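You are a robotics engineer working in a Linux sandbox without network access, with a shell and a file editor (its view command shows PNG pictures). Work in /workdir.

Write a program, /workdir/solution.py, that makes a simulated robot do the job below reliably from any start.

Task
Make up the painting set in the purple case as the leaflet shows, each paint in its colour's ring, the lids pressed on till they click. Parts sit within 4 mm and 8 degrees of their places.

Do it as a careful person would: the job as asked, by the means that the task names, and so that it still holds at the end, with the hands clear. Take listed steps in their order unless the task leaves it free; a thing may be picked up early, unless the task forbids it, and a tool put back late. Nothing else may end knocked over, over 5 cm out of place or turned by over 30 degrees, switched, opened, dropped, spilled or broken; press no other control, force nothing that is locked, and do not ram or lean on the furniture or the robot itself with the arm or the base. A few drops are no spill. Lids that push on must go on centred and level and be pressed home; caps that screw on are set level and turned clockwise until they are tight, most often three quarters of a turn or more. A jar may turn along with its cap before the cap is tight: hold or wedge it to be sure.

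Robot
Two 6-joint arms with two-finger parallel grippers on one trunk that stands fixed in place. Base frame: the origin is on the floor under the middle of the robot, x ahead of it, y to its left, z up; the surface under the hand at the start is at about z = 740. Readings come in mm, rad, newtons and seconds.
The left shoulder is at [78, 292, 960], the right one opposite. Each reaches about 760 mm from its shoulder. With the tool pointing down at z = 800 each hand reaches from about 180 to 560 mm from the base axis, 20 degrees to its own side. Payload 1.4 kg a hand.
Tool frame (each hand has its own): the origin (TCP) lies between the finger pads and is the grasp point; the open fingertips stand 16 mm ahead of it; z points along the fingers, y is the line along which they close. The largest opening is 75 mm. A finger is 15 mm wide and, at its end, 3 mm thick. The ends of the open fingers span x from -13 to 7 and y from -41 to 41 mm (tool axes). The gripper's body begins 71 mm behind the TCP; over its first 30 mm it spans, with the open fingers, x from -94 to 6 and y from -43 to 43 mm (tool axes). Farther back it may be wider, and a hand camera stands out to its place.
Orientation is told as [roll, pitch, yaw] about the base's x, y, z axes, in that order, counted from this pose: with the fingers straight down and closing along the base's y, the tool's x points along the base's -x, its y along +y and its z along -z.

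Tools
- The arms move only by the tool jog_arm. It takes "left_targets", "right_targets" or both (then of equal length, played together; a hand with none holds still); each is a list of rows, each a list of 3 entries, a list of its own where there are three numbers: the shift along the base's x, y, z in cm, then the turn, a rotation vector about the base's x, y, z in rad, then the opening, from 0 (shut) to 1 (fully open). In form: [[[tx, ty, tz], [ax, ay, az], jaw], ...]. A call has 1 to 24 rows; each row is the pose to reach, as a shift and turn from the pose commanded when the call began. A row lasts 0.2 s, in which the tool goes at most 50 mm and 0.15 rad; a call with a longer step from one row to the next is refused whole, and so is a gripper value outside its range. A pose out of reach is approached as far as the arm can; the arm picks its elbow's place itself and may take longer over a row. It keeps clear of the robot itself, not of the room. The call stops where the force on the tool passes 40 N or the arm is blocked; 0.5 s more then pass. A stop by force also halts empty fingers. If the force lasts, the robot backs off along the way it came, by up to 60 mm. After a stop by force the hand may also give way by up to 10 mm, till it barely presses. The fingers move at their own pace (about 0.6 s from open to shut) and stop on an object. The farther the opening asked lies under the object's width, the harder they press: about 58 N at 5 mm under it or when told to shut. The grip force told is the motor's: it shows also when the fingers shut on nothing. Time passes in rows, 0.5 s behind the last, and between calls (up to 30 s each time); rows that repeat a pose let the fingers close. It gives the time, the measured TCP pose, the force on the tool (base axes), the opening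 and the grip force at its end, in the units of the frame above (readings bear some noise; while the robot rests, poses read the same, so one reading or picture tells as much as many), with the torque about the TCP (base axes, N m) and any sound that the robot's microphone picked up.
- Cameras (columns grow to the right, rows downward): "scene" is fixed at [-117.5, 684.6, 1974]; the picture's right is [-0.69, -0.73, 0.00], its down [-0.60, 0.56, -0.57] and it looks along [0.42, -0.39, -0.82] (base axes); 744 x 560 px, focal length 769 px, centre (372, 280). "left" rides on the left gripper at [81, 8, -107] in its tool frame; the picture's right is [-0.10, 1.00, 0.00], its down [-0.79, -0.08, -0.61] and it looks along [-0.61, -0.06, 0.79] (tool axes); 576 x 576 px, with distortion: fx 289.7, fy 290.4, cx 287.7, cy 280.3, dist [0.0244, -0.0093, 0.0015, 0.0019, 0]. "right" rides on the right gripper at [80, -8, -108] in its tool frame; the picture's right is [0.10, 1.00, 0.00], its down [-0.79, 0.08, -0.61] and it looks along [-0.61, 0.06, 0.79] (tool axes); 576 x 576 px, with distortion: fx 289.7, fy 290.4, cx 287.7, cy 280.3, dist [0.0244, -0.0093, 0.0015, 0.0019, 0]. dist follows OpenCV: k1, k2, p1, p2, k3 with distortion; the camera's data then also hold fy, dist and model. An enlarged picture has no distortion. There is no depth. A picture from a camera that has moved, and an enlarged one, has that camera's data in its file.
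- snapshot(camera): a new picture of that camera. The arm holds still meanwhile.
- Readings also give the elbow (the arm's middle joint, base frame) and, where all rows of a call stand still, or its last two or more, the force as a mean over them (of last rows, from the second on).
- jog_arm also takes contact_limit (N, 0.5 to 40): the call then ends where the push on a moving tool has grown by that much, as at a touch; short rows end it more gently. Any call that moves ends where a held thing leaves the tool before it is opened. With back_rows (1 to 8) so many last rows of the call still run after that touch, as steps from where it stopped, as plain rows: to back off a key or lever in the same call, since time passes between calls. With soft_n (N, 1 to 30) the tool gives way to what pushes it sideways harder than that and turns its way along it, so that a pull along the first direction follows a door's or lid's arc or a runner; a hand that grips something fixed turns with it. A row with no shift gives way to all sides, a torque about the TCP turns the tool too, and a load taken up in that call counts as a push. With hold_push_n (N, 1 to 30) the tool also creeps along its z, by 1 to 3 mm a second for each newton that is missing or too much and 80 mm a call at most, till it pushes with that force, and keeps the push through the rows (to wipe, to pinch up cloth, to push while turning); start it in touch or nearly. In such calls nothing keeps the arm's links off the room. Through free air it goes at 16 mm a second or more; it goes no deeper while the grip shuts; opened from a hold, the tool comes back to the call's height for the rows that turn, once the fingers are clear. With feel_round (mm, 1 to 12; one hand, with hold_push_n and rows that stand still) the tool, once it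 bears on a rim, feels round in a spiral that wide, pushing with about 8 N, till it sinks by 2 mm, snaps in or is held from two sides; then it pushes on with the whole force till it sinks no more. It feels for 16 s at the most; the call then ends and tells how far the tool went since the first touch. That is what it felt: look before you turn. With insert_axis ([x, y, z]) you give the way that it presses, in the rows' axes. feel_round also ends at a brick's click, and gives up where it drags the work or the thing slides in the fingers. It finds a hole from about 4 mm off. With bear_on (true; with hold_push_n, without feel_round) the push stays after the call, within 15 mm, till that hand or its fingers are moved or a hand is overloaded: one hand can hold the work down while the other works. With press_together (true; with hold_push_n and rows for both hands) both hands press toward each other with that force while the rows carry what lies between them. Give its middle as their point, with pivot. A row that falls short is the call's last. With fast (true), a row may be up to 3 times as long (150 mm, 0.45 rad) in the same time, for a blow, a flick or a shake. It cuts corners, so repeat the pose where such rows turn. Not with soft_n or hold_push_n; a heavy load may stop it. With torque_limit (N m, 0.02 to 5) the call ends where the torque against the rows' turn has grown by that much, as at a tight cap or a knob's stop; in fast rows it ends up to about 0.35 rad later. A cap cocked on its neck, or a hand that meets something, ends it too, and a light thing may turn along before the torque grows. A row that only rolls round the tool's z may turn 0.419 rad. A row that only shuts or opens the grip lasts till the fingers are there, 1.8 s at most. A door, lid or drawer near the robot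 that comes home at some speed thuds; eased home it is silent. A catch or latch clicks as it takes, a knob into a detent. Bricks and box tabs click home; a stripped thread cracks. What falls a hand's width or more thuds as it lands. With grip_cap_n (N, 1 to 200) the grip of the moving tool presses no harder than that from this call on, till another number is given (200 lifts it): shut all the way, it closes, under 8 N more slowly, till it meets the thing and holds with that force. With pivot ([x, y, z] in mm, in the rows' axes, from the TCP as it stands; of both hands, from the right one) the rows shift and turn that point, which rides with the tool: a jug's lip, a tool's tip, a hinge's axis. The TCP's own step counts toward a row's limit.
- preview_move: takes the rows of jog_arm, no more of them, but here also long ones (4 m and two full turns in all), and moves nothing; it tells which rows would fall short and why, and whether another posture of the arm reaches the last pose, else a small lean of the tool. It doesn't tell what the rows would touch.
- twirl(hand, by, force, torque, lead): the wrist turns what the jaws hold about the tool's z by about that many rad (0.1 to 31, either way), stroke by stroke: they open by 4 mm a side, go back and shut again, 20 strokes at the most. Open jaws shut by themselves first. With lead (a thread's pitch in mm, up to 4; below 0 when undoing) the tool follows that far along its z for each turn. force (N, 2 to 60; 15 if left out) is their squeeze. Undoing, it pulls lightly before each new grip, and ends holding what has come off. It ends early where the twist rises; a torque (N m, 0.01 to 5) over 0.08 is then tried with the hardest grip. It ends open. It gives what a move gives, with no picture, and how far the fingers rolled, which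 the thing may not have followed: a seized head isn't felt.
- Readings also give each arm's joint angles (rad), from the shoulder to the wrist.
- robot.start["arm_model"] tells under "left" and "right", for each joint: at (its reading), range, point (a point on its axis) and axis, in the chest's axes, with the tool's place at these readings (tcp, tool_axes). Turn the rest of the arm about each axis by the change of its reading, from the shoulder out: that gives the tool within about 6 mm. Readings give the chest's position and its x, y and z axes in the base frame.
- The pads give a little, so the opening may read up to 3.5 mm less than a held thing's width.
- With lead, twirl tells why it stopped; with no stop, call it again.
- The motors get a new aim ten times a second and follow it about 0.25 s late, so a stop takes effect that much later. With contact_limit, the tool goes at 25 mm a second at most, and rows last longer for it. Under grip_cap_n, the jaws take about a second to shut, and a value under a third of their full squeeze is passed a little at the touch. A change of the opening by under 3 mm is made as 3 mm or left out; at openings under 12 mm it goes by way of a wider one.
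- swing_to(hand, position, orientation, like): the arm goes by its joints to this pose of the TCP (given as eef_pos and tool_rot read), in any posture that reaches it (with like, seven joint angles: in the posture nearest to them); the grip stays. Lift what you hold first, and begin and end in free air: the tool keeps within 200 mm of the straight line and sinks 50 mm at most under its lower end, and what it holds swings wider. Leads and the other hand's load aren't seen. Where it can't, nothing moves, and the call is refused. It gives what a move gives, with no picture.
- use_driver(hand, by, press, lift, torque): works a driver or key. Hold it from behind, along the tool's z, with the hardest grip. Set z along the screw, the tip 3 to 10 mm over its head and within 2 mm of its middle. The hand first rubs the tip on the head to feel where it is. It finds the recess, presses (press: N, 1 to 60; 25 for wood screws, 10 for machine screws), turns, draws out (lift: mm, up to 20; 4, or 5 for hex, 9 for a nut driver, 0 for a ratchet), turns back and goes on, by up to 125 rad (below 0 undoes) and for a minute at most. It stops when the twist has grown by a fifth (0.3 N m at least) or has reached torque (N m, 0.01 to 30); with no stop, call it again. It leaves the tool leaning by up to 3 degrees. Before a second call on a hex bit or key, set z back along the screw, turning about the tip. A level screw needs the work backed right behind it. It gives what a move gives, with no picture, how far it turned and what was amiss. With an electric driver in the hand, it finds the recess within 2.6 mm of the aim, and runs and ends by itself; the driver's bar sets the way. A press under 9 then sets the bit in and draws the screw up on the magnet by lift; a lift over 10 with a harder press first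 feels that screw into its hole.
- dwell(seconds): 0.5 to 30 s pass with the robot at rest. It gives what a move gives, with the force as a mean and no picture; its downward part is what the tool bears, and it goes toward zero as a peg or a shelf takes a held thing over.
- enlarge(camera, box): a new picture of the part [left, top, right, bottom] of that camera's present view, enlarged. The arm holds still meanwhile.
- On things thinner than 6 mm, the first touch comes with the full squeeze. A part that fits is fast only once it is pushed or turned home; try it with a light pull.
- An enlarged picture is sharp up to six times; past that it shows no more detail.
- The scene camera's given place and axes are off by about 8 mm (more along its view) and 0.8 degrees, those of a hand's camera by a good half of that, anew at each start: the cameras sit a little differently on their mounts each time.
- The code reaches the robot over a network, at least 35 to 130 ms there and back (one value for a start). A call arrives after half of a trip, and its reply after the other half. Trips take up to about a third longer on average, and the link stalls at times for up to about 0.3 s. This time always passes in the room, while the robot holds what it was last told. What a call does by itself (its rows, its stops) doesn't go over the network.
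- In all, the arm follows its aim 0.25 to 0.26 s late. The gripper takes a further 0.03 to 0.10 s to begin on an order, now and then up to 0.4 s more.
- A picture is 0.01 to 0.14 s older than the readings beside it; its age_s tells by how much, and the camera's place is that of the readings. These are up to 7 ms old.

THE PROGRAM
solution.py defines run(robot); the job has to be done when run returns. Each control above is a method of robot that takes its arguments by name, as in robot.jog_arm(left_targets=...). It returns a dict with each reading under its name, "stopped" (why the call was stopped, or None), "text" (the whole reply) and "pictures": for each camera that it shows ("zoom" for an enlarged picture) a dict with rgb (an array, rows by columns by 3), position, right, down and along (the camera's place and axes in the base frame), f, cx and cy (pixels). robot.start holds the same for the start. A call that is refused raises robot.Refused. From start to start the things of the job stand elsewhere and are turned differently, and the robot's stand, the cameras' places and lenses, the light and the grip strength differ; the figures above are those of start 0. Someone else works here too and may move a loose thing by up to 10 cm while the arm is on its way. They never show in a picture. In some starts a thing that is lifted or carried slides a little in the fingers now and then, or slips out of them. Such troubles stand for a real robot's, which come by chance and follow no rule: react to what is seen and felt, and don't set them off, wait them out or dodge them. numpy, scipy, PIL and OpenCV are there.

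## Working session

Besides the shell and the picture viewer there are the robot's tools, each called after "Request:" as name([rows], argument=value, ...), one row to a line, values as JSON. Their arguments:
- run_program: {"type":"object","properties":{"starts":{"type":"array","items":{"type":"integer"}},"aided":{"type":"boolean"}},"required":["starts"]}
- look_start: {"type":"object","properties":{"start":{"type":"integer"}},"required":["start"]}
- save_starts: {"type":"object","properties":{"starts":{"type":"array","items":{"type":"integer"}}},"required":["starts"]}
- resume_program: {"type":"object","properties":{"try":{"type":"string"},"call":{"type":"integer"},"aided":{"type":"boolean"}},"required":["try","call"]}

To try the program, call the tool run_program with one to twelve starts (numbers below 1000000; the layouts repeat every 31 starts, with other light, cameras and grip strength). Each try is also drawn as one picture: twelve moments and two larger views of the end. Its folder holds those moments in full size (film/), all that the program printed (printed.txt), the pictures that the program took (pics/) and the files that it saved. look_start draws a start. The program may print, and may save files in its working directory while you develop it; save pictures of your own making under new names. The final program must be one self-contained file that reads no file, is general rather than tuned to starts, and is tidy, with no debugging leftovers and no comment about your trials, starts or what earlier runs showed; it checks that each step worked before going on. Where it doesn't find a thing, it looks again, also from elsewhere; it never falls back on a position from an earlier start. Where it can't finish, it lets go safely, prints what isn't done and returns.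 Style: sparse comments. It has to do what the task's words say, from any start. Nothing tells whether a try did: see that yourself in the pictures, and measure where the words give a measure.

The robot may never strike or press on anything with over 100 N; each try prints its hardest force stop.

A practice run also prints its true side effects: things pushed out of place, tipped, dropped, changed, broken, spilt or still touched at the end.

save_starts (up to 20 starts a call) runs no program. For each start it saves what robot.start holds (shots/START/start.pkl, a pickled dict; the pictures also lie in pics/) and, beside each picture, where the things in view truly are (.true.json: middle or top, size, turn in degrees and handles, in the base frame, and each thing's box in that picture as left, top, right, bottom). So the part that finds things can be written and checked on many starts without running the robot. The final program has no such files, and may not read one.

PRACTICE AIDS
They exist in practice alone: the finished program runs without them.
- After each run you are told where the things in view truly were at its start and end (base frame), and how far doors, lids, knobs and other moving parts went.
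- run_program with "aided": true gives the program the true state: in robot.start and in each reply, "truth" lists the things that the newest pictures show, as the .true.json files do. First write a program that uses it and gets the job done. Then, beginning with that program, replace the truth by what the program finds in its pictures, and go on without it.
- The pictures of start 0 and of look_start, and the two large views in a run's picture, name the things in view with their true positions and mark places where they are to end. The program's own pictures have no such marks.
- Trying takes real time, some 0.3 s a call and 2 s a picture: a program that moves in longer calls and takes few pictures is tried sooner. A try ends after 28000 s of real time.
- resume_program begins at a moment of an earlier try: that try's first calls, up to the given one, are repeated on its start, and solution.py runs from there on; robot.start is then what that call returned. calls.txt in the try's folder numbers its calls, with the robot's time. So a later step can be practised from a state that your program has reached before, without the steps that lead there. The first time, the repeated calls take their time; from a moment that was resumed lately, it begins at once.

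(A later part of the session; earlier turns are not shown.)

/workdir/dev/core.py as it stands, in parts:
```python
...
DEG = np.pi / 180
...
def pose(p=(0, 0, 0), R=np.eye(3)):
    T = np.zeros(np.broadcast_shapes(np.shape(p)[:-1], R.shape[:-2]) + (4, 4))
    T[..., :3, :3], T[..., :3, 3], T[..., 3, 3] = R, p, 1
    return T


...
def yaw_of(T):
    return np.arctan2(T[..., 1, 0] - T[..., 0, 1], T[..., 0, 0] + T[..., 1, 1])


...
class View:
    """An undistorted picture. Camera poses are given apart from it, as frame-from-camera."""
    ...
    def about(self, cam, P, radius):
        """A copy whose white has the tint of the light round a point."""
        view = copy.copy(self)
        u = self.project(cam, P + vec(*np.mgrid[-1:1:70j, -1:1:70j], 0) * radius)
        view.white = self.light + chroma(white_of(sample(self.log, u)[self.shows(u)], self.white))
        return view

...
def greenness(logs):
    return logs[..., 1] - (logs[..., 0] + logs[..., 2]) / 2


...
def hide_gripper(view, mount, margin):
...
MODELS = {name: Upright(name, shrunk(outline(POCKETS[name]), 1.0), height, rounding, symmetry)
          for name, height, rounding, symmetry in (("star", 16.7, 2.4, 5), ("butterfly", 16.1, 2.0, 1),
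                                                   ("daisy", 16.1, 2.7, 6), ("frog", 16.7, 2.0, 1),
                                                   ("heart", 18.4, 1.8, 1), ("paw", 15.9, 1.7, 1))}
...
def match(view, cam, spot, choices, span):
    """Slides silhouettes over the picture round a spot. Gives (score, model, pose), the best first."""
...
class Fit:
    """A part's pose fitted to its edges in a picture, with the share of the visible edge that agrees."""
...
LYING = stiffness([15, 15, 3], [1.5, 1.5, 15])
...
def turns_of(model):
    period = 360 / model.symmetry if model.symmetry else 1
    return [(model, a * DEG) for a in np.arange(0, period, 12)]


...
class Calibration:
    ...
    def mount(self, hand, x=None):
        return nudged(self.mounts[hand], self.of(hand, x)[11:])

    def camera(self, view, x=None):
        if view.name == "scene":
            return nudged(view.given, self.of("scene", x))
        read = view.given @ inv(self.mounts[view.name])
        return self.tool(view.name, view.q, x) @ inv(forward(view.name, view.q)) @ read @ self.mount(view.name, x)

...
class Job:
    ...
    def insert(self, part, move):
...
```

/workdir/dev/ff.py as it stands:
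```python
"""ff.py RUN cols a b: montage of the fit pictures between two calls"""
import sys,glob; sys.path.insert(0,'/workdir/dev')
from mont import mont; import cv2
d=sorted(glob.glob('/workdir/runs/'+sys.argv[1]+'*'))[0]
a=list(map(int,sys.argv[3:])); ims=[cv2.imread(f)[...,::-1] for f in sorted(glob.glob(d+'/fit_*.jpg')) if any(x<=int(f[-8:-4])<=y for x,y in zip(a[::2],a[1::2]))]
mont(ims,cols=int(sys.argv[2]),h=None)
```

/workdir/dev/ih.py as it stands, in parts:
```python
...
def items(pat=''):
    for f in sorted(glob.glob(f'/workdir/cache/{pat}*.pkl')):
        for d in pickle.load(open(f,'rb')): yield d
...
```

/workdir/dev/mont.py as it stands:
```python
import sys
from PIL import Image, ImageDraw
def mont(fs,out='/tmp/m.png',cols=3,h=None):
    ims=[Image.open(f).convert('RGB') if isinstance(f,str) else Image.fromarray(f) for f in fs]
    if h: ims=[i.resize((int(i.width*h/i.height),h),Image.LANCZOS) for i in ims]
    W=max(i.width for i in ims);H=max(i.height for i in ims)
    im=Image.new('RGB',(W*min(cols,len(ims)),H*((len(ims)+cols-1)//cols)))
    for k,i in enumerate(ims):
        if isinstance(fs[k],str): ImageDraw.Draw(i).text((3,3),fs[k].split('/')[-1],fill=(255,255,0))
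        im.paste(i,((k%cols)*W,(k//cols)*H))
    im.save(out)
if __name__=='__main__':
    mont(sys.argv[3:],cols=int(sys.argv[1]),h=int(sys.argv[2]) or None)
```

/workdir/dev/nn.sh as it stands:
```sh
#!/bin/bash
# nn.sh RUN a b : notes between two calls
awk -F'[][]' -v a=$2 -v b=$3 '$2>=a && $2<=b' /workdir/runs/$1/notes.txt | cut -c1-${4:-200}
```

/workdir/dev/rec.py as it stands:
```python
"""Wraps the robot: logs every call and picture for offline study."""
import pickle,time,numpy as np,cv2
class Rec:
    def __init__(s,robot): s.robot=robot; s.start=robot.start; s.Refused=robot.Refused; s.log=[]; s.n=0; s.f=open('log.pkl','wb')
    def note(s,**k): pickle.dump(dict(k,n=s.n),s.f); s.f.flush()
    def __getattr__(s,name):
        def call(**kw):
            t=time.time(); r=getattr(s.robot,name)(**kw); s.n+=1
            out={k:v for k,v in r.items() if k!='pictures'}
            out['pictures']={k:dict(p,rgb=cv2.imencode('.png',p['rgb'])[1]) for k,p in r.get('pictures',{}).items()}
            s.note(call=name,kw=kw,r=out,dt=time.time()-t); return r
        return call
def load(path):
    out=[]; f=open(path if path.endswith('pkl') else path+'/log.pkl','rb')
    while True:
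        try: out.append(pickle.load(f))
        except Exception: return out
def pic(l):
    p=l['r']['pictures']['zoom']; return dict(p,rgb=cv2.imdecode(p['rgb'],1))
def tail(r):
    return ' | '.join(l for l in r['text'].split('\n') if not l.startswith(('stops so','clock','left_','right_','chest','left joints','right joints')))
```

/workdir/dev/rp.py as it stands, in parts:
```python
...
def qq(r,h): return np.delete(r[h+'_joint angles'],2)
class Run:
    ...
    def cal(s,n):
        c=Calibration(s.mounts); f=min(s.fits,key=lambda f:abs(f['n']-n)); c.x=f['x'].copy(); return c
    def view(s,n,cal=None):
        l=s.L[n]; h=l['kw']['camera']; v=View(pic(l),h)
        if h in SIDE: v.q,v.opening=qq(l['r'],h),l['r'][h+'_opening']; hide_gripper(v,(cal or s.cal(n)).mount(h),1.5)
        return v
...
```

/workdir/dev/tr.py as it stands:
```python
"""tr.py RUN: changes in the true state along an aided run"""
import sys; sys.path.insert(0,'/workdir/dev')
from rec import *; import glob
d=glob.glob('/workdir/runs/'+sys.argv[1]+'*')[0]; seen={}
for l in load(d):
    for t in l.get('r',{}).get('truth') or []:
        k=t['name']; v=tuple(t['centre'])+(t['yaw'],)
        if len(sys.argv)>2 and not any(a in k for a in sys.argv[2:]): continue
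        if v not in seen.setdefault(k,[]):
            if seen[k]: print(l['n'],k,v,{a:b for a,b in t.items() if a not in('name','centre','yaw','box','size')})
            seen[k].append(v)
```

View /tmp/m.png

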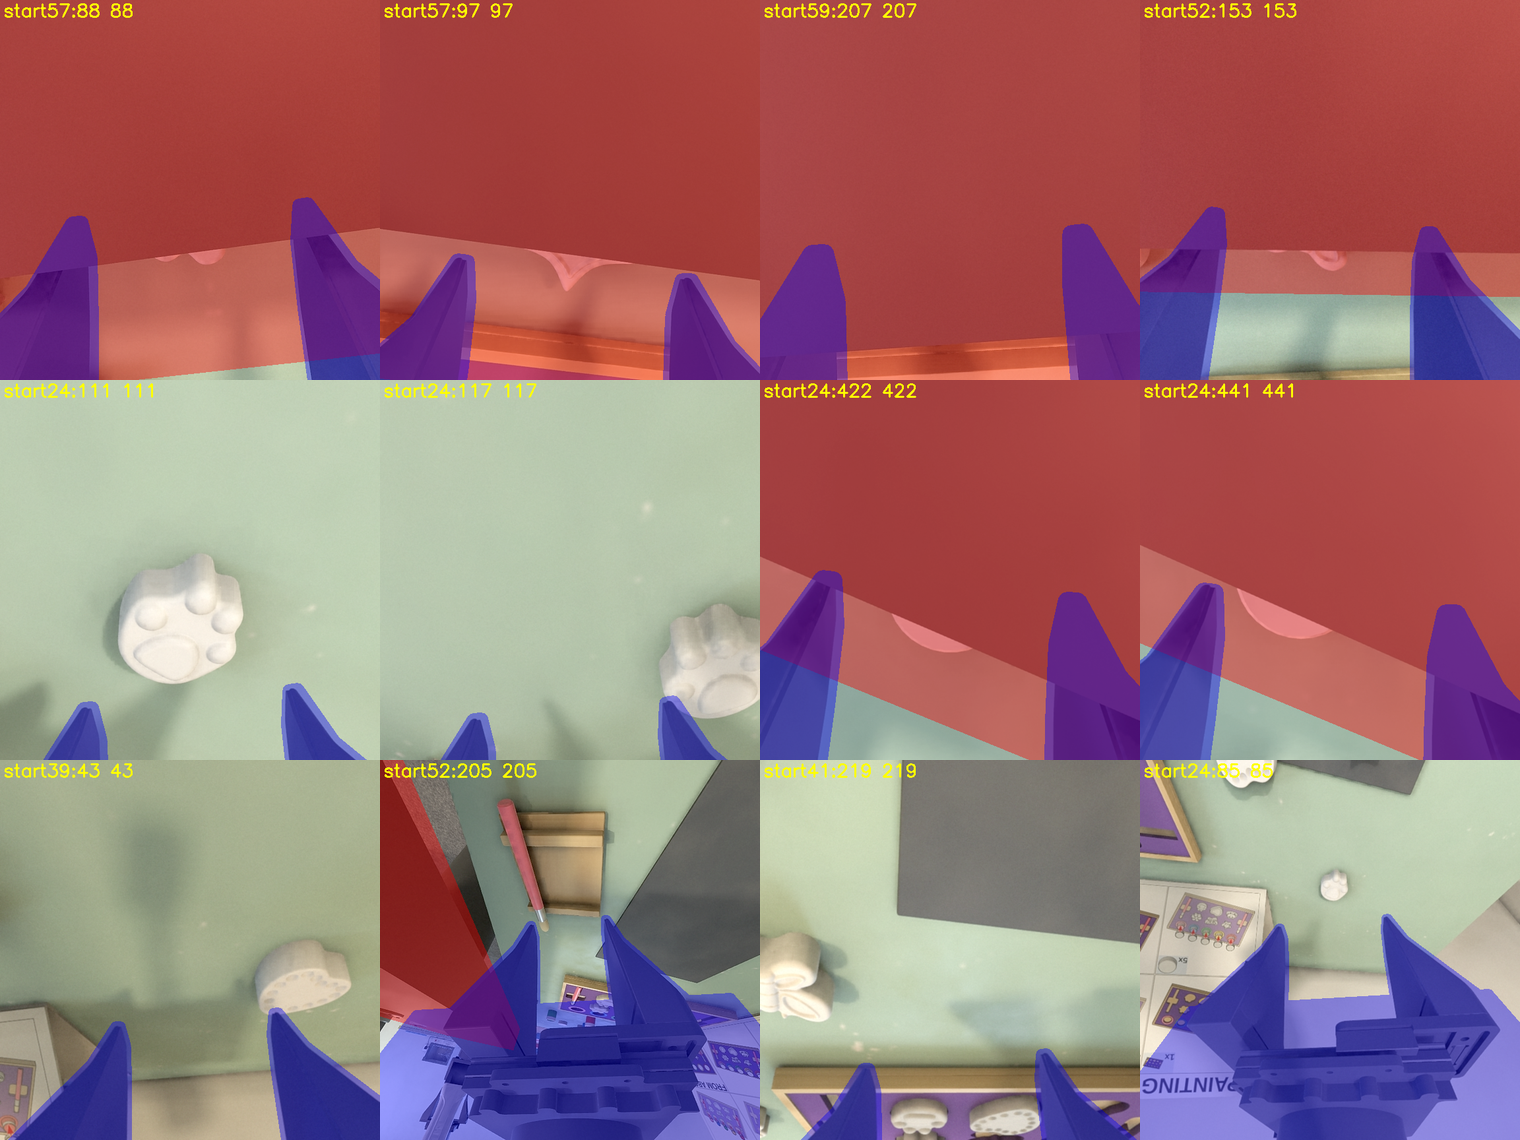

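```bash
cd /workdir; cat > dev/z4.py <<'E'
import sys; sys.path.insert(0,'/workdir/dev')
from rp import *
R=Run('030_start24'); n=111; cal=R.cal(n); v=R.view(n,cal); cam=cal.camera(v); v.white=np.array([5.5,5.5,5.4]); v=View(pic(R.L[n]),'left',v.white); v.q,v.opening=qq(R.L[n]['r'],'left'),R.L[n]['r']['left_opening']; hide_gripper(v,cal.mount('left'),1.5)
print(v.white,np.median(greenness(v.log)),np.median(v.log.reshape(-1,3),0),v.rgb[290,270])
m=MODELS['paw']; w=v.about(cam,np.array([582,461,740.]),70); print(w.white)
for sc,mm,T in match(w,cam,np.array([582,461,740.]),turns_of(m),22)[:4]:
    f=Fit(w,cam,m,T,LYING); print(sc,T[:3,3],yaw_of(T)/DEG,f.share,f.shown,f.pose[:3,3],yaw_of(f.pose)/DEG)
E
python3 dev/z4.py; grep -n "paw" runs/030_start24/notes.txt | head -20; bash dev/nn.sh 030_start39 90 130 170
```

```text
[5.5 5.5 5.4] 0.14656687 [5.2 5.3 5.1] [153 158 151]
[5.5 5.5 5.4]
1298.947509765625 [584.  459.7 740. ] 84.0 0.934201710663386 1.0 [585.3 460.1 739.1] 80.64015570878279
1286.2139892578125 [584.  459.7 740. ] -96.0 0.44337544496862047 1.0 [582.6 459.5 740.4] -98.4903678557494
1278.869384765625 [584.  459.7 740. ] -84.00000000000003 0.45978793658071015 1.0 [582.  459.3 741.1] -85.67534533960955
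1276.603759765625 [584.  459.7 740. ] 96.0 0.9343377460282215 1.0 [585.3 460.1 739.1] 80.53788885015335
12:[40] scan scene lost ['star', 'butterfly', 'daisy', 'frog', 'heart', 'paw', 'red', 'green', 'blue', 'lid', 'lid', 'lid', 'lid', 'brush', 'brush']
13:[40] scan scene lost ['star', 'butterfly', 'daisy', 'frog', 'heart', 'paw', 'red', 'green', 'lid', 'lid', 'lid', 'lid', 'brush', 'brush']
14:[40] scan scene lost ['butterfly', 'paw', 'red', 'green', 'lid', 'lid', 'lid', 'lid']
15:[40] scan scene lost ['butterfly', 'paw', 'green', 'lid', 'lid']
16:[40] scan scene lost ['butterfly', 'paw', 'green', 'lid', 'lid']
74:[108] PLAN paw [581.7 461.3] left 19.00 paw 0.14
75:[111] SETBACK paw it is not where it was
76:[115] closer paw [586.1 461.7 735.9] 0.94 ('paw', np.float64(0.9338965929183243))
78:[115] PLAN paw [584.4 461.2] left 19.00 paw 0.24
79:[117] SETBACK paw it is not where it was
80:[121] closer paw [645.3 508.2 731.3] 0.83 ('paw', np.float64(0.9328264195178423))
82:[121] PLAN paw [639.1 505.5] left 45.00 paw 4.86
83:[123] lying paw [ 0.9 -2.8  1.9] 739.74 0.91 0.91 1.00
84:[124] lying paw [-0.2  0.1  0. ] 739.79 0.92 0.92 1.00
85:[124] PLAN paw [639.8 502.8] left 45.00 paw 4.47
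86:[126] confirm paw [0.7 0.5 0.3] [-0.4  0.1  0.1] 0.64 0.56 1.00
94:[133] EDGE paw u [0.4 0.9] end [ 0.5  0.  -6.7] [ 0.1 -0.1 -0. ]
96:[135] seated paw [0.7 2.2 0.2] [-0.6 -0.6  1.1] 0.95 1.00 1.00
427:[500] seated paw [ 1.2 -0.1 -0.5] [1.2 0.5 0.4] 0.98 1.00 1.00
[90] case left 241 0.72 0.85
[90] seated daisy [ 0.7 -0.7  1.2] [-0.1  0.  -0.3] 0.97 1.00 0.97
[90] PLAN paw [308.2 227.8] right 34.00 paw 2.49
[96] lying paw [-2.7 -0.7 -0.8] 739.20 0.86 0.86 1.00
[97] lying paw [ 0.1 -0.2  0.2] 739.43 0.88 0.89 1.00
[97] PLAN paw [305.6 226.8] right 34.00 paw 1.49
[99] confirm paw [ 0.5  0.  -0.1] [0.2 0.2 0.3] 0.81 0.65 1.00
[99] around [ 1.   1.7 -1.8] -1.33 [0.1 0.1 0.3] miss [ 0.5  1.6 -1.7] [0.2 0.2 1.5]
[101] confirm paw [-0.3  0.2 -0.2] [-0.3  0.3  0. ] 0.81 0.62 1.00
[101] around [-0.9  1.   0.9] 0.67 [ 0.1 -0.1  0.3] miss [-0.6  0.7  1.1] [0.6 1.5 0.2]
[102] gripped 44.90 46.14 21.50
[103] in hand [0.2 0.2 1.2] [0.4 0.2 0.3] 0.74 0.62 1
[103] sides [inf 1.8]
[106] in hand [-0.   0.  -0.1] [ 0.1 -0.   0.2] 0.77 0.64 1
[107] case right 93 0.72 0.44
[107] poise [-0.  -0.3  1.4] [-0.2 -0.3  0.1] miss [0.3 0.1 0.6]
[108] EDGE paw u [-0.8  0.6] end [ 0.7 -0.9 -0.4] [-0.8 -0.4  0.3]
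[108] sides [inf 1.7]
[110] in hand [-0.2  0.2  0.1] [-0.1 -0.1  0.2] 0.79 0.62 2
[111] case right 88 0.75 0.80
[111] poise [1.9 1.4 4.7] [ 0.3 -0.5  0.1] miss [1.2 1.5 3.2]
[112] EDGE paw u [-0.8  0.6] end [ 0.5 -0.4  0.3] [-0.9 -0.1 -0.1]
[112] sides [inf 1.8]
[114] in hand [ 0.6 -0.1 -0.2] [ 0.3 -0.3  0.6] 0.78 0.64 0
[115] case right 95 0.71 0.20
[115] poise [ 0.1 -0.9  0.9] [-0.5  0.1 -0.9] miss [ 0.4 -0.2  0.3]
[116] EDGE paw u [-0.8  0.6] end [ 1.7 -0.2  0.7] [-0.7 -0.3  0.3]
[116] sides [inf 1.7]
[118] in hand [-0.2  0.1  0. ] [0.2 0.2 0. ] 0.77 0.64 1
[119] case right 87 0.72 0.29
[119] poise [2.4 0.4 4.5] [ 0.1 -0.5 -0.3] miss [1.2 0.6 2.2]
[120] EDGE paw u [-0.8  0.6] end [ 1.7 -1.   0.4] [-0.5 -0.2  0.3]
[120] sides [inf 1.7]
[122] in hand [ 0.4 -0.1 -0.1] [ 0.1 -0.4  0.6] 0.81 0.63 3
[123] case right 94 0.73 0.13
[123] poise [1.1 0.5 2.1] [-0.2  0.1 -0.6] miss [1.1 0.4 1.2]
[124] EDGE paw u [-0.8  0.6] end [ 0.9 -0.3  0.2] [-0.8 -0.6 -0.1]
[124] sides [inf 1.8]
[126] in hand [-0.3  0.1  0.1] [-0.   0.2 -0.1] 0.78 0.64 1
[127] case right 93 0.73 0.15
[127] poise [1.8 0.  2.9] [ 0.2 -0.7  0.2] miss [1.  0.4 1.9]
[128] EDGE paw u [-0.8  0.6] end [ 2.7 -4.7  1. ] [-1.2 -0.1  0.1]
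[128] SETBACK paw it does not go home
```

```bash
cd /workdir; grep -n "paw" runs/030_start39/notes.txt | grep -v "EDGE\|scan" | cut -c1-140; python3 dev/tr.py 030_start39 paw | head -40; python3 dev/ff.py 030_start39 6 96 110 133 143
```

```text
72:[90] PLAN paw [308.2 227.8] right 34.00 paw 2.49
73:[96] lying paw [-2.7 -0.7 -0.8] 739.20 0.86 0.86 1.00
74:[97] lying paw [ 0.1 -0.2  0.2] 739.43 0.88 0.89 1.00
75:[97] PLAN paw [305.6 226.8] right 34.00 paw 1.49
76:[99] confirm paw [ 0.5  0.  -0.1] [0.2 0.2 0.3] 0.81 0.65 1.00
78:[101] confirm paw [-0.3  0.2 -0.2] [-0.3  0.3  0. ] 0.81 0.62 1.00
112:[128] SETBACK paw it does not go home
115:[141] closer paw [324.6 229.4 734.5] 0.77 ('paw', np.float64(0.9219018473636812))
117:[141] PLAN paw [322.6 230.1] right 27.00 paw 2.49
118:[146] lying paw [-2.2  0.6  1.6] 738.76 0.86 0.86 1.00
119:[147] lying paw [0.  0.1 0. ] 738.78 0.89 0.89 1.00
120:[147] PLAN paw [320.5 230.8] right 27.00 paw 1.46
121:[149] confirm paw [0.3 0.3 0.4] [ 0.1 -0.4  0.5] 0.83 0.59 1.00
123:[151] confirm paw [ 0.2  0.3 -0.2] [-0.1 -0.4 -0.4] 0.82 0.61 1.00
157:[177] SETBACK paw it does not go home
160:[190] closer paw [342.3 217.3 735.6] 0.80 ('paw', np.float64(0.9252269326980951))
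162:[190] PLAN paw [341.4 217.6] right 27.00 paw 4.03
163:[195] lying paw [-2.4  1.1  2.1] 738.77 0.82 0.83 1.00
164:[196] lying paw [-0. -0.  0.] 738.77 0.84 0.85 1.00
165:[196] PLAN paw [338.9 218.7] right 27.00 paw 3.05
166:[198] confirm paw [-0.  -0.2  0.2] [0.2 0.1 0.3] 0.79 0.55 1.00
200:[224] SETBACK paw it does not go home
235:[267] closer paw [342.1 218.7 733.9] 0.76 ('paw', np.float64(0.9328546426291668))
237:[267] PLAN paw [340.  219.2] right 27.00 paw 6.30
238:[272] lying paw [-0.4 -0.6  1.7] 738.42 0.85 0.86 1.00
239:[273] lying paw [-0.  -0.2 -0.1] 738.31 0.86 0.87 1.00
240:[273] PLAN paw [339.5 218.4] right 27.00 paw 5.11
241:[275] confirm paw [-0.1  0.6  0.1] [ 0.1 -0.3  0.1] 0.75 0.59 1.00
275:[301] SETBACK paw it does not go home
278:[314] closer paw [341.6 217.6 733.4] 0.75 ('paw', np.float64(0.9109013859119744))
280:[314] PLAN paw [339.  218.7] right 27.00 paw 8.39
281:[319] lying paw [-1.4  0.1  1.4] 738.48 0.83 0.84 1.00
282:[320] lying paw [ 0.   0.1 -0.2] 738.24 0.85 0.85 1.00
283:[320] PLAN paw [337.6 218.8] right 27.00 paw 7.39
284:[322] confirm paw [ 0.7 -0.1  0.3] [ 0.4 -0.1  0.4] 0.77 0.55 1.00
294:[330] seated paw [0.8 1.7 0.4] [ 2.2 -0.4 -0.6] 0.84 1.00 1.00
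515:[536] seated paw [ 0.7  0.7 -0.2] [ 0.1 -0.1  0.1] 0.98 1.00 1.00
102 chunky plaster paw (308.0, 225.0, 749.0, 133.0) {'tilt': 0, 'foot_top_z': [740.0, 758.0]}
104 chunky plaster paw (477.0, 47.0, 795.0, 48.0) {'tilt': 5, 'foot_top_z': [783.0, 806.0]}
105 chunky plaster paw (575.0, -72.0, 775.0, -6.0) {'tilt': 8, 'foot_top_z': [762.0, 788.0]}
108 chunky plaster paw (574.0, -69.0, 765.0, -6.0) {'tilt': 1, 'foot_top_z': [755.0, 774.0]}
109 chunky plaster paw (573.0, -74.0, 772.0, -6.0) {'tilt': 8, 'foot_top_z': [758.0, 785.0]}
112 chunky plaster paw (573.0, -69.0, 765.0, -7.0) {'tilt': 1, 'foot_top_z': [755.0, 774.0]}
113 chunky plaster paw (574.0, -71.0, 776.0, -6.0) {'tilt': 8, 'foot_top_z': [762.0, 789.0]}
116 chunky plaster paw (574.0, -69.0, 765.0, -7.0) {'tilt': 1, 'foot_top_z': [755.0, 775.0]}
117 chunky plaster paw (573.0, -73.0, 773.0, -7.0) {'tilt': 8, 'foot_top_z': [760.0, 787.0]}
118 chunky plaster paw (572.0, -73.0, 772.0, -7.0) {'tilt': 8, 'foot_top_z': [759.0, 786.0]}
119 chunky plaster paw (573.0, -73.0, 772.0, -7.0) {'tilt': 8, 'foot_top_z': [759.0, 786.0]}
120 chunky plaster paw (574.0, -70.0, 765.0, -7.0) {'tilt': 1, 'foot_top_z': [755.0, 775.0]}
121 chunky plaster paw (573.0, -73.0, 774.0, -7.0) {'tilt': 8, 'foot_top_z': [761.0, 788.0]}
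124 chunky plaster paw (573.0, -69.0, 765.0, -8.0) {'tilt': 2, 'foot_top_z': [755.0, 775.0]}
125 chunky plaster paw (573.0, -72.0, 773.0, -8.0) {'tilt': 8, 'foot_top_z': [760.0, 787.0]}
128 chunky plaster paw (575.0, -73.0, 766.0, -7.0) {'tilt': 2, 'foot_top_z': [755.0, 776.0]}
129 chunky plaster paw (574.0, -75.0, 800.0, -8.0) {'tilt': 3, 'foot_top_z': [790.0, 811.0]}
130 chunky plaster paw (324.0, 226.0, 766.0, 58.0) {'tilt': 1, 'foot_top_z': [756.0, 776.0]}
132 chunky plaster paw (325.0, 230.0, 749.0, 58.0) {'tilt': 1, 'foot_top_z': [740.0, 759.0]}
133 chunky plaster paw (324.0, 230.0, 749.0, 58.0) {'tilt': 0, 'foot_top_z': [740.0, 758.0]}
152 chunky plaster paw (325.0, 228.0, 751.0, 58.0) {'tilt': 0, 'foot_top_z': [742.0, 760.0]}
154 chunky plaster paw (571.0, -73.0, 775.0, -6.0) {'tilt': 8, 'foot_top_z': [762.0, 787.0]}
157 chunky plaster paw (573.0, -69.0, 765.0, -6.0) {'tilt': 0, 'foot_top_z': [755.0, 774.0]}
158 chunky plaster paw (572.0, -72.0, 774.0, -6.0) {'tilt': 8, 'foot_top_z': [761.0, 787.0]}
161 chunky plaster paw (572.0, -69.0, 765.0, -6.0) {'tilt': 1, 'foot_top_z': [755.0, 775.0]}
162 chunky plaster paw (571.0, -71.0, 773.0, -6.0) {'tilt': 9, 'foot_top_z': [760.0, 786.0]}
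166 chunky plaster paw (572.0, -71.0, 776.0, -6.0) {'tilt': 9, 'foot_top_z': [763.0, 789.0]}
167 chunky plaster paw (571.0, -71.0, 776.0, -6.0) {'tilt': 9, 'foot_top_z': [763.0, 789.0]}
170 chunky plaster paw (572.0, -71.0, 775.0, -6.0) {'tilt': 9, 'foot_top_z': [762.0, 788.0]}
171 chunky plaster paw (572.0, -71.0, 774.0, -6.0) {'tilt': 9, 'foot_top_z': [762.0, 787.0]}
173 chunky plaster paw (572.0, -69.0, 765.0, -7.0) {'tilt': 1, 'foot_top_z': [755.0, 775.0]}
174 chunky plaster paw (572.0, -72.0, 775.0, -7.0) {'tilt': 9, 'foot_top_z': [762.0, 788.0]}
178 chunky plaster paw (571.0, -70.0, 797.0, -6.0) {'tilt': 1, 'foot_top_z': [787.0, 807.0]}
179 chunky plaster paw (343.0, 215.0, 767.0, 69.0) {'tilt': 0, 'foot_top_z': [758.0, 777.0]}
181 chunky plaster paw (343.0, 217.0, 749.0, 69.0) {'tilt': 0, 'foot_top_z': [740.0, 758.0]}
199 chunky plaster paw (341.0, 218.0, 751.0, 69.0) {'tilt': 0, 'foot_top_z': [742.0, 760.0]}
200 chunky plaster paw (341.0, 218.0, 750.0, 69.0) {'tilt': 0, 'foot_top_z': [741.0, 760.0]}
201 chunky plaster paw (571.0, -74.0, 774.0, -4.0) {'tilt': 9, 'foot_top_z': [762.0, 787.0]}
204 chunky plaster paw (573.0, -69.0, 764.0, -5.0) {'tilt': 1, 'foot_top_z': [755.0, 774.0]}
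205 chunky plaster paw (571.0, -72.0, 775.0, -5.0) {'tilt': 9, 'foot_top_z': [762.0, 788.0]}
```

View /tmp/m.png

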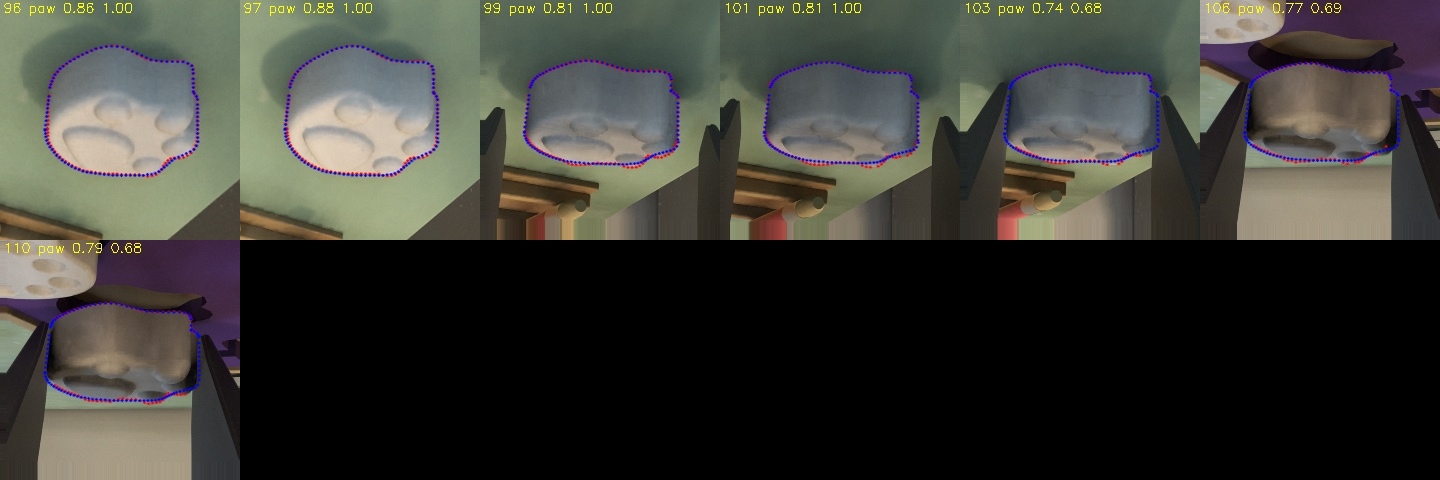

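```bash
cd /workdir; cat dev/st2.py | head -60; python3 dev/st2.py 030 2>&1 | tail -40
```

```text
"""st2.py PREFIX.. : stroke success by kind and tilt"""
import sys,re,glob,collections,numpy as np
np.set_printoptions(suppress=True,precision=1,linewidth=190)
rows=[]
for p in sys.argv[1:]:
  for d in sorted(glob.glob('/workdir/runs/'+p+'*')):
    k=0
    for l in open(d+'/notes.txt'):
        m=re.match(r'\[(\d+)\] PLAN (\w+) \[.*?\] (\w+) ([-\d.]+) (.*) ([\d.]+)',l)
        if m: tilt=float(m[4]); hand=m[3]; k=0; cost=float(m[6])
        m=re.match(r'\[(\d+)\] poise \[(.*?)\].*miss \[(.*?)\]',l)
        if m: off,miss=[np.array(m[i].split(),float) for i in (2,3)]
        m=re.match(r'\[(\d+)\] EDGE (\w+) u \[(.*?)\] end \[(.*?)\]',l)
        if m:
            kind=m[2] if m[2] in('lid','brush') else 'pot' if m[2] in('red','yellow','green','blue','pink') else 'fig'
            u,end=[np.array(m[i].split(),float) for i in (3,4)]
            v=np.array([-u[1],u[0]]); rows.append((kind,tilt,k,end[2]<-3.2,end[:2]@u,end[:2]@v,end[2],u[0],d.split('/')[-1],int(m[1]),m[2],off,miss,cost)); k+=1
for kind in('fig','brush','pot','lid'):
    for lo,hi in((0,12),(12,30),(30,42),(42,47),(47,53),(53,61)):
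        r=[x for x in rows if x[0]==kind and lo<=x[1]<hi]
        if not r: continue
        f=[x for x in r if x[2]==0]; ok=np.array([x[4:7] for x in r if x[3]]).reshape(-1,3)
        print(kind,lo,hi,'first',sum(x[3] for x in f),'/',len(f),'later',sum(x[3] for x in r if x[2]),'/',len(r)-len(f),'ok end mean',ok.mean(0),'sd',ok.std(0))
for x in rows:
    if not x[3] and len(sys.argv)<3: print(x[8][4:],x[9],x[10],x[1],x[2],'ux',x[7],'end u,v,z',np.array(x[4:7]),'off',x[11],'miss',x[12])
start39 120 paw 34.0 3 ux -0.8 end u,v,z [-2.  -0.2  0.4] off [2.4 0.4 4.5] miss [1.2 0.6 2.2]
start39 124 paw 34.0 4 ux -0.8 end u,v,z [-0.9 -0.3  0.2] off [1.1 0.5 2.1] miss [1.1 0.4 1.2]
start39 128 paw 34.0 5 ux -0.8 end u,v,z [-5.   2.1  1. ] off [1.8 0.  2.9] miss [1.  0.4 1.9]
start39 157 paw 27.0 0 ux -1.0 end u,v,z [-2.6  0.5 -0.9] off [2.3 2.5 2.5] miss [1.2 0.6 1.9]
start39 161 paw 27.0 1 ux -1.0 end u,v,z [-1.7  0.6 -0.5] off [1.7 1.3 3.4] miss [0.8 0.7 2.2]
start39 165 paw 27.0 2 ux -1.0 end u,v,z [-2.   0.2 -1. ] off [2.2 0.7 4.4] miss [1.5 0.5 2.9]
start39 169 paw 27.0 3 ux -1.0 end u,v,z [-2.3  0.1 -0.5] off [ 1.8 -0.1  1.6] miss [0.8 0.2 0.8]
start39 173 paw 27.0 4 ux -1.0 end u,v,z [-0.9  0.4 -1. ] off [1.3 0.8 3.1] miss [0.6 0.5 1.6]
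start39 177 paw 27.0 5 ux -1.0 end u,v,z [-2.4  0.  -0.8] off [1.6 1.  2.2] miss [0.9 0.6 1.4]
start39 204 paw 27.0 0 ux -1.0 end u,v,z [-2.4  0.5 -1.2] off [0.8 3.9 3.5] miss [1.4 1.2 2.3]
start39 208 paw 27.0 1 ux -1.0 end u,v,z [-1.5 -0.  -1.4] off [2.2 1.  2.4] miss [1.  0.5 1.4]
start39 212 paw 27.0 2 ux 1.0 end u,v,z [ 2.1  0.4 -1. ] off [1.8 1.5 3.5] miss [1.2 0.7 2.5]
start39 216 paw 27.0 3 ux 1.0 end u,v,z [ 2.5 -0.1 -1.7] off [2.6 1.4 6. ] miss [1.8 0.7 3.8]
start39 220 paw 27.0 4 ux -1.0 end u,v,z [ 0.   0.7 -1.5] off [2.8 0.4 2.8] miss [0.9 1.3 1.7]
start39 224 paw 27.0 5 ux -1.0 end u,v,z [-2.8  1.2 -0.9] off [1.3 0.2 1.2] miss [0.9 0.3 0.9]
start39 281 paw 27.0 0 ux -1.0 end u,v,z [-2.4  0.6 -1.9] off [0.6 2.2 3.9] miss [1.  1.  2.1]
start39 285 paw 27.0 1 ux -1.0 end u,v,z [-1.2  0.4 -2.5] off [2.6 0.1 4.7] miss [1.  0.  1.7]
start39 289 paw 27.0 2 ux 1.0 end u,v,z [ 1.8  0.9 -2.6] off [1.  0.7 1.8] miss [0.4 0.5 0.9]
start39 293 paw 27.0 3 ux 1.0 end u,v,z [ 2.1  0.4 -2.3] off [ 0.1 -0.5 -3.4] miss [-0.7 -0.3 -2.7]
start39 297 paw 27.0 4 ux -1.0 end u,v,z [ 0.8 -2.4 -1.3] off [2.2 0.8 4. ] miss [1.  0.8 1.9]
start39 301 paw 27.0 5 ux -1.0 end u,v,z [-5.3  3.1 -1.8] off [ 1.9 -0.   1.1] miss [1.  0.3 0.3]
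start39 477 lid 19.0 0 ux -1.0 end u,v,z [-1.   1.2 -1.2] off [1.9 0.6 1.5] miss [0.1 0.6 1.8]
start41 130 star 52.0 0 ux 0.5 end u,v,z [2.5 8.8 5.6] off [ 1.8 -2.7  1.6] miss [ 0.7 -0.3  1.6]
start41 135 star 52.0 1 ux 0.5 end u,v,z [-1.8 -2.8  3.3] off [ 1.1 -2.1  2.8] miss [ 0.7 -0.4  2.5]
start41 310 star 45.0 0 ux 0.6 end u,v,z [11.2 11.6 16.2] off [ 2.8 -0.4  2.9] miss [ 0.7 -0.2  2.7]
start41 314 star 45.0 1 ux -0.7 end u,v,z [-3.5  1.3 -0.6] off [-0.6  0.1  1.6] miss [ 0.9 -0.5  1.2]
start41 318 star 45.0 2 ux 0.7 end u,v,z [ 3.2  3.2 -0.2] off [1.6 0.3 1.4] miss [ 0.8 -0.1  1.1]
start41 322 star 45.0 3 ux 0.7 end u,v,z [ 9.   1.3 10.6] off [ 3.1 -2.1  3.2] miss [ 1.1 -0.2  2.9]
start43 127 butterfly 19.0 0 ux 0.8 end u,v,z [-1.3 -0.  -1.1] off [ 1.5 -3.8  2.4] miss [ 1.1 -1.3  1.9]
start43 131 butterfly 19.0 1 ux 0.8 end u,v,z [-0.2 -0.1 -1. ] off [ 1.1 -1.9  0.9] miss [ 1.  -0.9  0.9]
start43 135 butterfly 19.0 2 ux -0.8 end u,v,z [-0.8 -0.4 -1.6] off [ 0.5 -2.9  1. ] miss [ 0.3 -1.4  0.7]
start43 139 butterfly 19.0 3 ux -0.8 end u,v,z [-0.5 -0.5 -1.2] off [ 1.7 -1.8  3. ] miss [ 1.  -1.1  2.1]
start43 143 butterfly 19.0 4 ux 0.8 end u,v,z [-0.8 -0.  -1. ] off [ 1.1 -1.5  2.5] miss [ 1.1 -0.9  2.1]
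start43 147 butterfly 19.0 5 ux 0.8 end u,v,z [ 0.3 -0.4 -1.3] off [ 0.1 -1.3  0.3] miss [ 0.3 -0.4  0.4]
start59 114 heart 0.0 0 ux 0.6 end u,v,z [ 1.4  0.6 -1.7] off [-1.1 -1.9 -0.2] miss [ 0.2 -0.4  0.5]
start59 118 heart 0.0 1 ux 0.6 end u,v,z [ 1.8  1.  -1.6] off [ 0.6 -0.8  2.2] miss [ 1.1 -0.2  1.9]
start59 122 heart 0.0 2 ux -0.6 end u,v,z [-2.8  0.8 -0.9] off [ 3.  -3.1  1.8] miss [ 1.9 -1.3  1.7]
start59 126 heart 0.0 3 ux -0.6 end u,v,z [-3.5  0.5 -0.4] off [ 0.3 -0.6  1.1] miss [ 0.6 -0.3  1.1]
start59 130 heart 0.0 4 ux 0.6 end u,v,z [ 1.4  1.1 -1.5] off [-1.3  0.4  1.2] miss [ 0.2 -0.2  1.1]
start59 134 heart 0.0 5 ux 0.6 end u,v,z [ 1.9  0.7 -1.8] off [-0.2  0.   1.1] miss [ 0.8 -0.   0.9]
```

```bash
cd /workdir; cat dev/tr.py; bash dev/nn.sh 030_start32 75 105 170 | grep -v "sides"; bash dev/nn.sh 030_start59 105 135 170 | grep -v sides;  bash dev/nn.sh 030_start43 118 148 170 | grep -v sides
```

```text
"""tr.py RUN: changes in the true state along an aided run"""
import sys; sys.path.insert(0,'/workdir/dev')
from rec import *; import glob
d=glob.glob('/workdir/runs/'+sys.argv[1]+'*')[0]; seen={}
for l in load(d):
    for t in l.get('r',{}).get('truth') or []:
        k=t['name']; v=tuple(t['centre'])+(t['yaw'],)
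        if len(sys.argv)>2 and not any(a in k for a in sys.argv[2:]): continue
        if v not in seen.setdefault(k,[]):
            if seen[k]: print(l['n'],k,v,{a:b for a,b in t.items() if a not in('name','centre','yaw','box','size')})
            seen[k].append(v)
[76] confirm paw [-0.  -0.8 -0.6] [-0.  -3.3  0.9] 0.78 0.58 1.00
[76] around [-0.4 -0.2  0.7] 0.42 [ 0.2 -0.2  1.1] miss [-0.5  0.6  1.3] [ 0.5 -0.1 -0. ]
[77] gripped 45.20 46.14 21.50
[78] in hand [ 1.2 -1.2  2.2] [-0.3 -5.   0.3] 0.80 0.68 3
[81] in hand [-0.   0.  -0.1] [ 0.2  0.3 -0. ] 0.54 0.62 0
[82] case left 144 0.74 0.49
[82] poise [ 2.3 -2.4  4.3] [-0.5 -0.7  0.1] miss [ 1.9 -0.9  3.1]
[83] EDGE paw u [-0.9  0.4] end [ 0.1  1.1 -2.4] [0.3 0.3 0.1]
[85] in hand [-0.1  0.   0.1] [ 0.  -0.2  0.3] 0.54 0.67 1
[86] case left 142 0.74 0.40
[86] poise [ 1.8 -1.4  3. ] [-0.2 -0.4 -0.3] miss [ 1.8 -0.8  2.1]
[87] EDGE paw u [-0.9  0.4] end [-0.4 -0.  -1.7] [0.3 0.2 0.2]
[89] in hand [ 0. -0.  0.] [-0.  -0.2  0.1] 0.54 0.68 0
[90] case left 148 0.76 0.37
[90] poise [-0.4 -1.7  2. ] [-0.  -0.1 -0.1] miss [ 0.3 -0.7  1.4]
[91] EDGE paw u [-0.9  0.4] end [-0.6  1.1 -1.9] [0.3 0.1 0.2]
[93] in hand [-0.1  0.   0.1] [-0.1 -0.1  0. ] 0.54 0.68 0
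[94] case left 142 0.76 0.30
[94] poise [1.1 0.  2.9] [-0.1 -0.2  0.2] miss [ 1.3 -0.   1.8]
[95] EDGE paw u [-0.9  0.4] end [ 1.3  1.3 -1.9] [0.5 0.5 0.1]
[97] in hand [ 0. -0. -0.] [ 0.1 -0.   0.1] 0.54 0.67 0
[98] case left 147 0.75 0.35
[98] poise [ 1.  -1.3  2. ] [-0.1 -0.2  0.3] miss [ 0.9 -1.1  1.5]
[99] EDGE paw u [-0.9  0.4] end [-1.9  0.6 -2.2] [ 0.4 -0.   0.3]
[101] in hand [-0.  0. -0.] [0.1 0.1 0.1] 0.54 0.67 2
[102] case left 143 0.76 0.31
[102] poise [ 0.  -0.6  2.5] [-0.4 -0.5 -0.1] miss [ 1.  -0.3  1.6]
[103] EDGE paw u [-0.9  0.4] end [ 0.4  1.2 -2.3] [0.7 0.5 0.3]
[103] SETBACK paw it does not go home
[105] lying heart [-0.  -0.1  0.3] 740.75 0.82 0.96 1.00
[105] PLAN heart [466.2 383.2] left 0.00 heart 0.00
[107] confirm heart [-0.6  0.4  0.1] [ 0.2  2.6 -1.1] 0.92 0.62 1.00
[107] around [1.3 1.8 0.4] -0.52 [-0.  -0.1 -0.9] miss [2.  1.3 0.3] [ 0.1 -0.4  0.7]
[108] gripped 51.30 51.42 21.70
[109] in hand [0.4 1.2 0.5] [0.9 6.5 0.4] 0.96 0.69 3
[112] in hand [-0.2  0.4  0.6] [ 1.1  0.6 -0.7] 0.88 0.86 1
[113] case left 153 0.97 0.51
[113] poise [-1.1 -1.9 -0.2] [-0.9 -0.5  0.5] miss [ 0.2 -0.4  0.5]
[114] EDGE heart u [ 0.6 -0.8] end [ 1.3 -0.8 -1.7] [ 0.4 -0.2 -0.1]
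[116] in hand [-0.   0.1  0. ] [ 0.1  0.  -0. ] 0.96 0.86 2
[117] case left 130 0.96 0.37
[117] poise [ 0.6 -0.8  2.2] [-0.1 -0.2 -0.1] miss [ 1.1 -0.2  1.9]
[118] EDGE heart u [ 0.6 -0.8] end [ 1.9 -0.8 -1.6] [ 0.2 -0.1  0.2]
[120] in hand [ 0.  -0.   0.1] [-0.3  0.   0.1] 0.74 0.73 0
[121] case left 182 0.90 0.50
[121] poise [ 3.  -3.1  1.8] [-0.1 -0.6 -0.1] miss [ 1.9 -1.3  1.7]
[122] EDGE heart u [-0.6  0.8] end [ 1.  -2.7 -0.9] [-0.   0.1 -0.1]
[124] in hand [ 0.1 -0.1  0.2] [-1.3 -0.9  0.4] 0.73 0.71 2
[125] case left 191 0.88 0.30
[125] poise [ 0.3 -0.6  1.1] [ 1.3  0.7 -0.2] miss [ 0.6 -0.3  1.1]
[126] EDGE heart u [-0.6  0.8] end [ 1.7 -3.1 -0.4] [ 0.1 -0.2  0.1]
[128] in hand [-0. -0. -0.] [0.1 0.  0. ] 0.96 0.85 2
[129] case left 149 0.97 0.48
[129] poise [-1.3  0.4  1.2] [ 0.2 -0.  -0.2] miss [ 0.2 -0.2  1.1]
[130] EDGE heart u [ 0.6 -0.8] end [ 1.7 -0.5 -1.5] [ 0.  -0.4  0.3]
[132] in hand [ 0.  -0.1 -0.1] [ 0.  -0.   0.1] 0.96 0.85 0
[133] case left 142 0.96 0.28
[133] poise [-0.2  0.   1.1] [ 0.1 -0.  -0.1] miss [ 0.8 -0.   0.9]
[134] EDGE heart u [ 0.6 -0.8] end [ 1.7 -1.1 -1.8] [0.8 0.2 0.3]
[134] SETBACK heart it does not go home
[118] lying butterfly [ 0. -0.  0.] 740.26 0.89 0.89 1.00
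[118] PLAN butterfly [522.2  13. ] left 19.00 butterfly 0.58
[120] confirm butterfly [ 0.4 -0.4 -0.3] [-0.5 -0.1 -0.1] 0.75 0.66 1.00
[120] around [ 1.5 -1.5  0. ] 1.34 [-0.3 -0.1 -0.1] miss [ 1.1 -1.2  0.3] [ 0.9 -0.4  0.9]
[121] gripped 53.10 54.13 21.10
[122] in hand [0.1 0.5 1.1] [-0.8  0.3  1.6] 0.83 0.57 0
[125] in hand [-0.1  0.  -0.1] [0.1 0.3 0.2] 0.87 0.77 1
[126] case left 289 0.83 0.52
[126] poise [ 1.5 -3.8  2.4] [-0.6 -0.7 -0.3] miss [ 1.1 -1.3  1.9]
[127] EDGE butterfly u [0.8 0.6] end [-1.  -0.8 -1.1] [-0.   0.6 -0.2]
[129] in hand [ 0.2  0.1 -0.2] [ 0.1 -0.1  0.1] 0.87 0.76 2
[130] case left 296 0.82 0.27
[130] poise [ 1.1 -1.9  0.9] [-0.4 -0.2  0.1] miss [ 1.  -0.9  0.9]
[131] EDGE butterfly u [0.8 0.6] end [-0.1 -0.2 -1. ] [ 0.4  0.1 -0.2]
[133] in hand [ 0.1  0.1 -0.1] [0.1 0.1 0.1] 0.89 0.76 0
[134] case left 200 0.72 1.11
[134] poise [ 0.5 -2.9  1. ] [ 0.2 -0.8 -0.1] miss [ 0.3 -1.4  0.7]
[135] EDGE butterfly u [-0.8 -0.6] end [ 0.4  0.8 -1.6] [ 0.8 -0.2 -0.2]
[137] in hand [-0.3 -0.3  0.2] [-0.2  0.1 -0.2] 0.87 0.75 2
[138] case left 193 0.69 0.95
[138] poise [ 1.7 -1.8  3. ] [ 0.1 -0.6  0.1] miss [ 1.  -1.1  2.1]
[139] EDGE butterfly u [-0.8 -0.6] end [ 0.1  0.7 -1.2] [ 0.3  0.  -0.3]
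[141] in hand [-0.1  0.   0. ] [0.1 0.  0. ] 0.87 0.77 0
[142] case left 292 0.82 0.53
[142] poise [ 1.1 -1.5  2.5] [-0.4 -0.1 -0. ] miss [ 1.1 -0.9  2.1]
[143] EDGE butterfly u [0.8 0.6] end [-0.6 -0.5 -1. ] [0.4 0.3 0. ]
[145] in hand [ 0.  0. -0.] [ 0.1 -0.1 -0. ] 0.86 0.77 1
[146] case left 297 0.82 0.45
[146] poise [ 0.1 -1.3  0.3] [-0.2  0.   0.1] miss [ 0.3 -0.4  0.4]
[147] EDGE butterfly u [0.8 0.6] end [ 0.5 -0.1 -1.3] [-0.2  1.  -0.4]
[147] SETBACK butterfly it does not go home
```

```bash
cd /workdir; sed -n 105,112p runs/030_start39/calls.txt | cut -c1-150; cat > solution.py <<'E'
import numpy as np, cv2
def run(robot):
    st=robot.start
    print({k:v for k,v in st.items() if 'force' in k or 'opening' in k})
    ims=[]
    r=robot.snapshot(camera='scene'); p=r['pictures']['scene']
    h=min(('left','right'),key=lambda h:r[h+'_eef_pos'][2]); P=np.array(r[h+'_eef_pos'])-np.array(p['position'])
    u=p['f']*np.array([P@p['right'],P@p['down']])/(P@p['along'])+[p['cx'],p['cy']]
    r=robot.enlarge(camera='scene',box=[u[0]-50,u[1]-38,u[0]+50,u[1]+38]); ims.append(cv2.resize(r['pictures']['zoom']['rgb'],(765,576)))
    r=robot.enlarge(camera=h,box=[180,160,400,380]); ims.append(r['pictures']['zoom']['rgb'])
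    for t in r.get('truth',[]): print(t['name'],t['centre'],t['yaw'],t.get('tilt'),t.get('size'))
    cv2.imwrite('both.png',(255*(np.concatenate(ims,1)[...,::-1]/255.)**0.7).astype(np.uint8))
E
```

```text
105 225.8 s jog_arm
106 225.9 s enlarge
107 226.8 s enlarge
108 232.0 s jog_arm
109 235.3 s jog_arm
110 235.4 s enlarge
111 236.3 s enlarge
112 241.3 s jog_arm
```

Request:
resume_program(try="030_start39", call=108, aided=true)

```text
start 39: the program crashed; ended at 232 s after 1 calls; force stops 0; side effects: ps paw is still touched; ps case is still touched; picture: runs/031_start39/film.png
truly, at the start (base frame, mm): painting set case middle [512.0, -4.0, 749.0], turned -6.0 degrees; chunky plaster star middle [475.0, 379.0, 752.0], turned -160.0 degrees; chunky plaster butterfly middle [539.0, 164.0, 749.0], turned -147.0 degrees; chunky plaster daisy middle [629.0, 286.0, 749.0], turned -179.0 degrees; chunky plaster frog middle [627.0, 208.0, 749.0], turned -61.0 degrees; chunky plaster heart middle [669.0, 393.0, 749.0], turned 70.0 degrees; chunky plaster paw middle [310.0, 226.0, 749.0], turned 134.0 degrees; red paint pot middle [306.0, 6.0, 755.0], turned -45.0 degrees; yellow paint pot middle [415.0, -420.0, 755.0], turned 79.0 degrees; green paint pot middle [553.0, -214.0, 755.0], turned 30.0 degrees; blue paint pot middle [594.0, -304.0, 755.0], turned 126.0 degrees; pink paint pot middle [614.0, -224.0, 755.0], turned 138.0 degrees; chunky paint brush middle [308.0, 371.0, 757.0], turned 169.0 degrees; chunky paint brush middle [351.0, 363.0, 757.0], turned 169.0 degrees; paint pot lid middle [757.0, -354.0, 746.0], turned -155.0 degrees; paint pot lid middle [476.0, -420.0, 746.0], turned 65.0 degrees
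truly, at the end (base frame, mm): painting set case middle [511.0, -4.0, 749.0], turned -6.0 degrees; chunky plaster star middle [443.0, 5.0, 757.0], turned 138.0 degrees; chunky plaster butterfly middle [539.0, 164.0, 749.0], turned -147.0 degrees; chunky plaster daisy middle [579.0, -9.0, 757.0], turned 174.0 degrees; chunky plaster frog middle [627.0, 208.0, 749.0], turned -61.0 degrees; chunky plaster heart middle [505.0, -66.0, 757.0], turned -6.0 degrees; chunky plaster paw middle [574.0, -69.0, 765.0], turned -6.0 degrees; red paint pot middle [306.0, 6.0, 755.0], turned -45.0 degrees; yellow paint pot middle [415.0, -420.0, 755.0], turned 79.0 degrees; green paint pot middle [553.0, -214.0, 755.0], turned 30.0 degrees; blue paint pot middle [594.0, -304.0, 755.0], turned 126.0 degrees; pink paint pot middle [614.0, -224.0, 755.0], turned 138.0 degrees; chunky paint brush middle [308.0, 371.0, 757.0], turned 169.0 degrees; chunky paint brush middle [351.0, 363.0, 757.0], turned 169.0 degrees; paint pot lid middle [757.0, -354.0, 746.0], turned -155.0 degrees; paint pot lid middle [476.0, -420.0, 746.0], turned 65.0 degrees
{'left_force': [0.1, 1.0, -0.8], 'left_opening': 74.9, 'left_gripper_force': 0.0, 'right_force': [-10.2, -7.4, 4.3], 'right_opening': 44.9, 'right_gripper_force': 21.3}
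Traceback (most recent call last):
  File "solution.py", line 7, in run
    h=min(('left','right'),key=lambda h:r[h+'_eef_pos'][2]); P=np.array(r[h+'_eef_pos'])-np.array(p['position'])
  File "solution.py", line 7, in <lambda>
    h=min(('left','right'),key=lambda h:r[h+'_eef_pos'][2]); P=np.array(r[h+'_eef_pos'])-np.array(p['position'])
                                        ~^^^^^^^^^^^^^^
KeyError: 'left_eef_pos'
```

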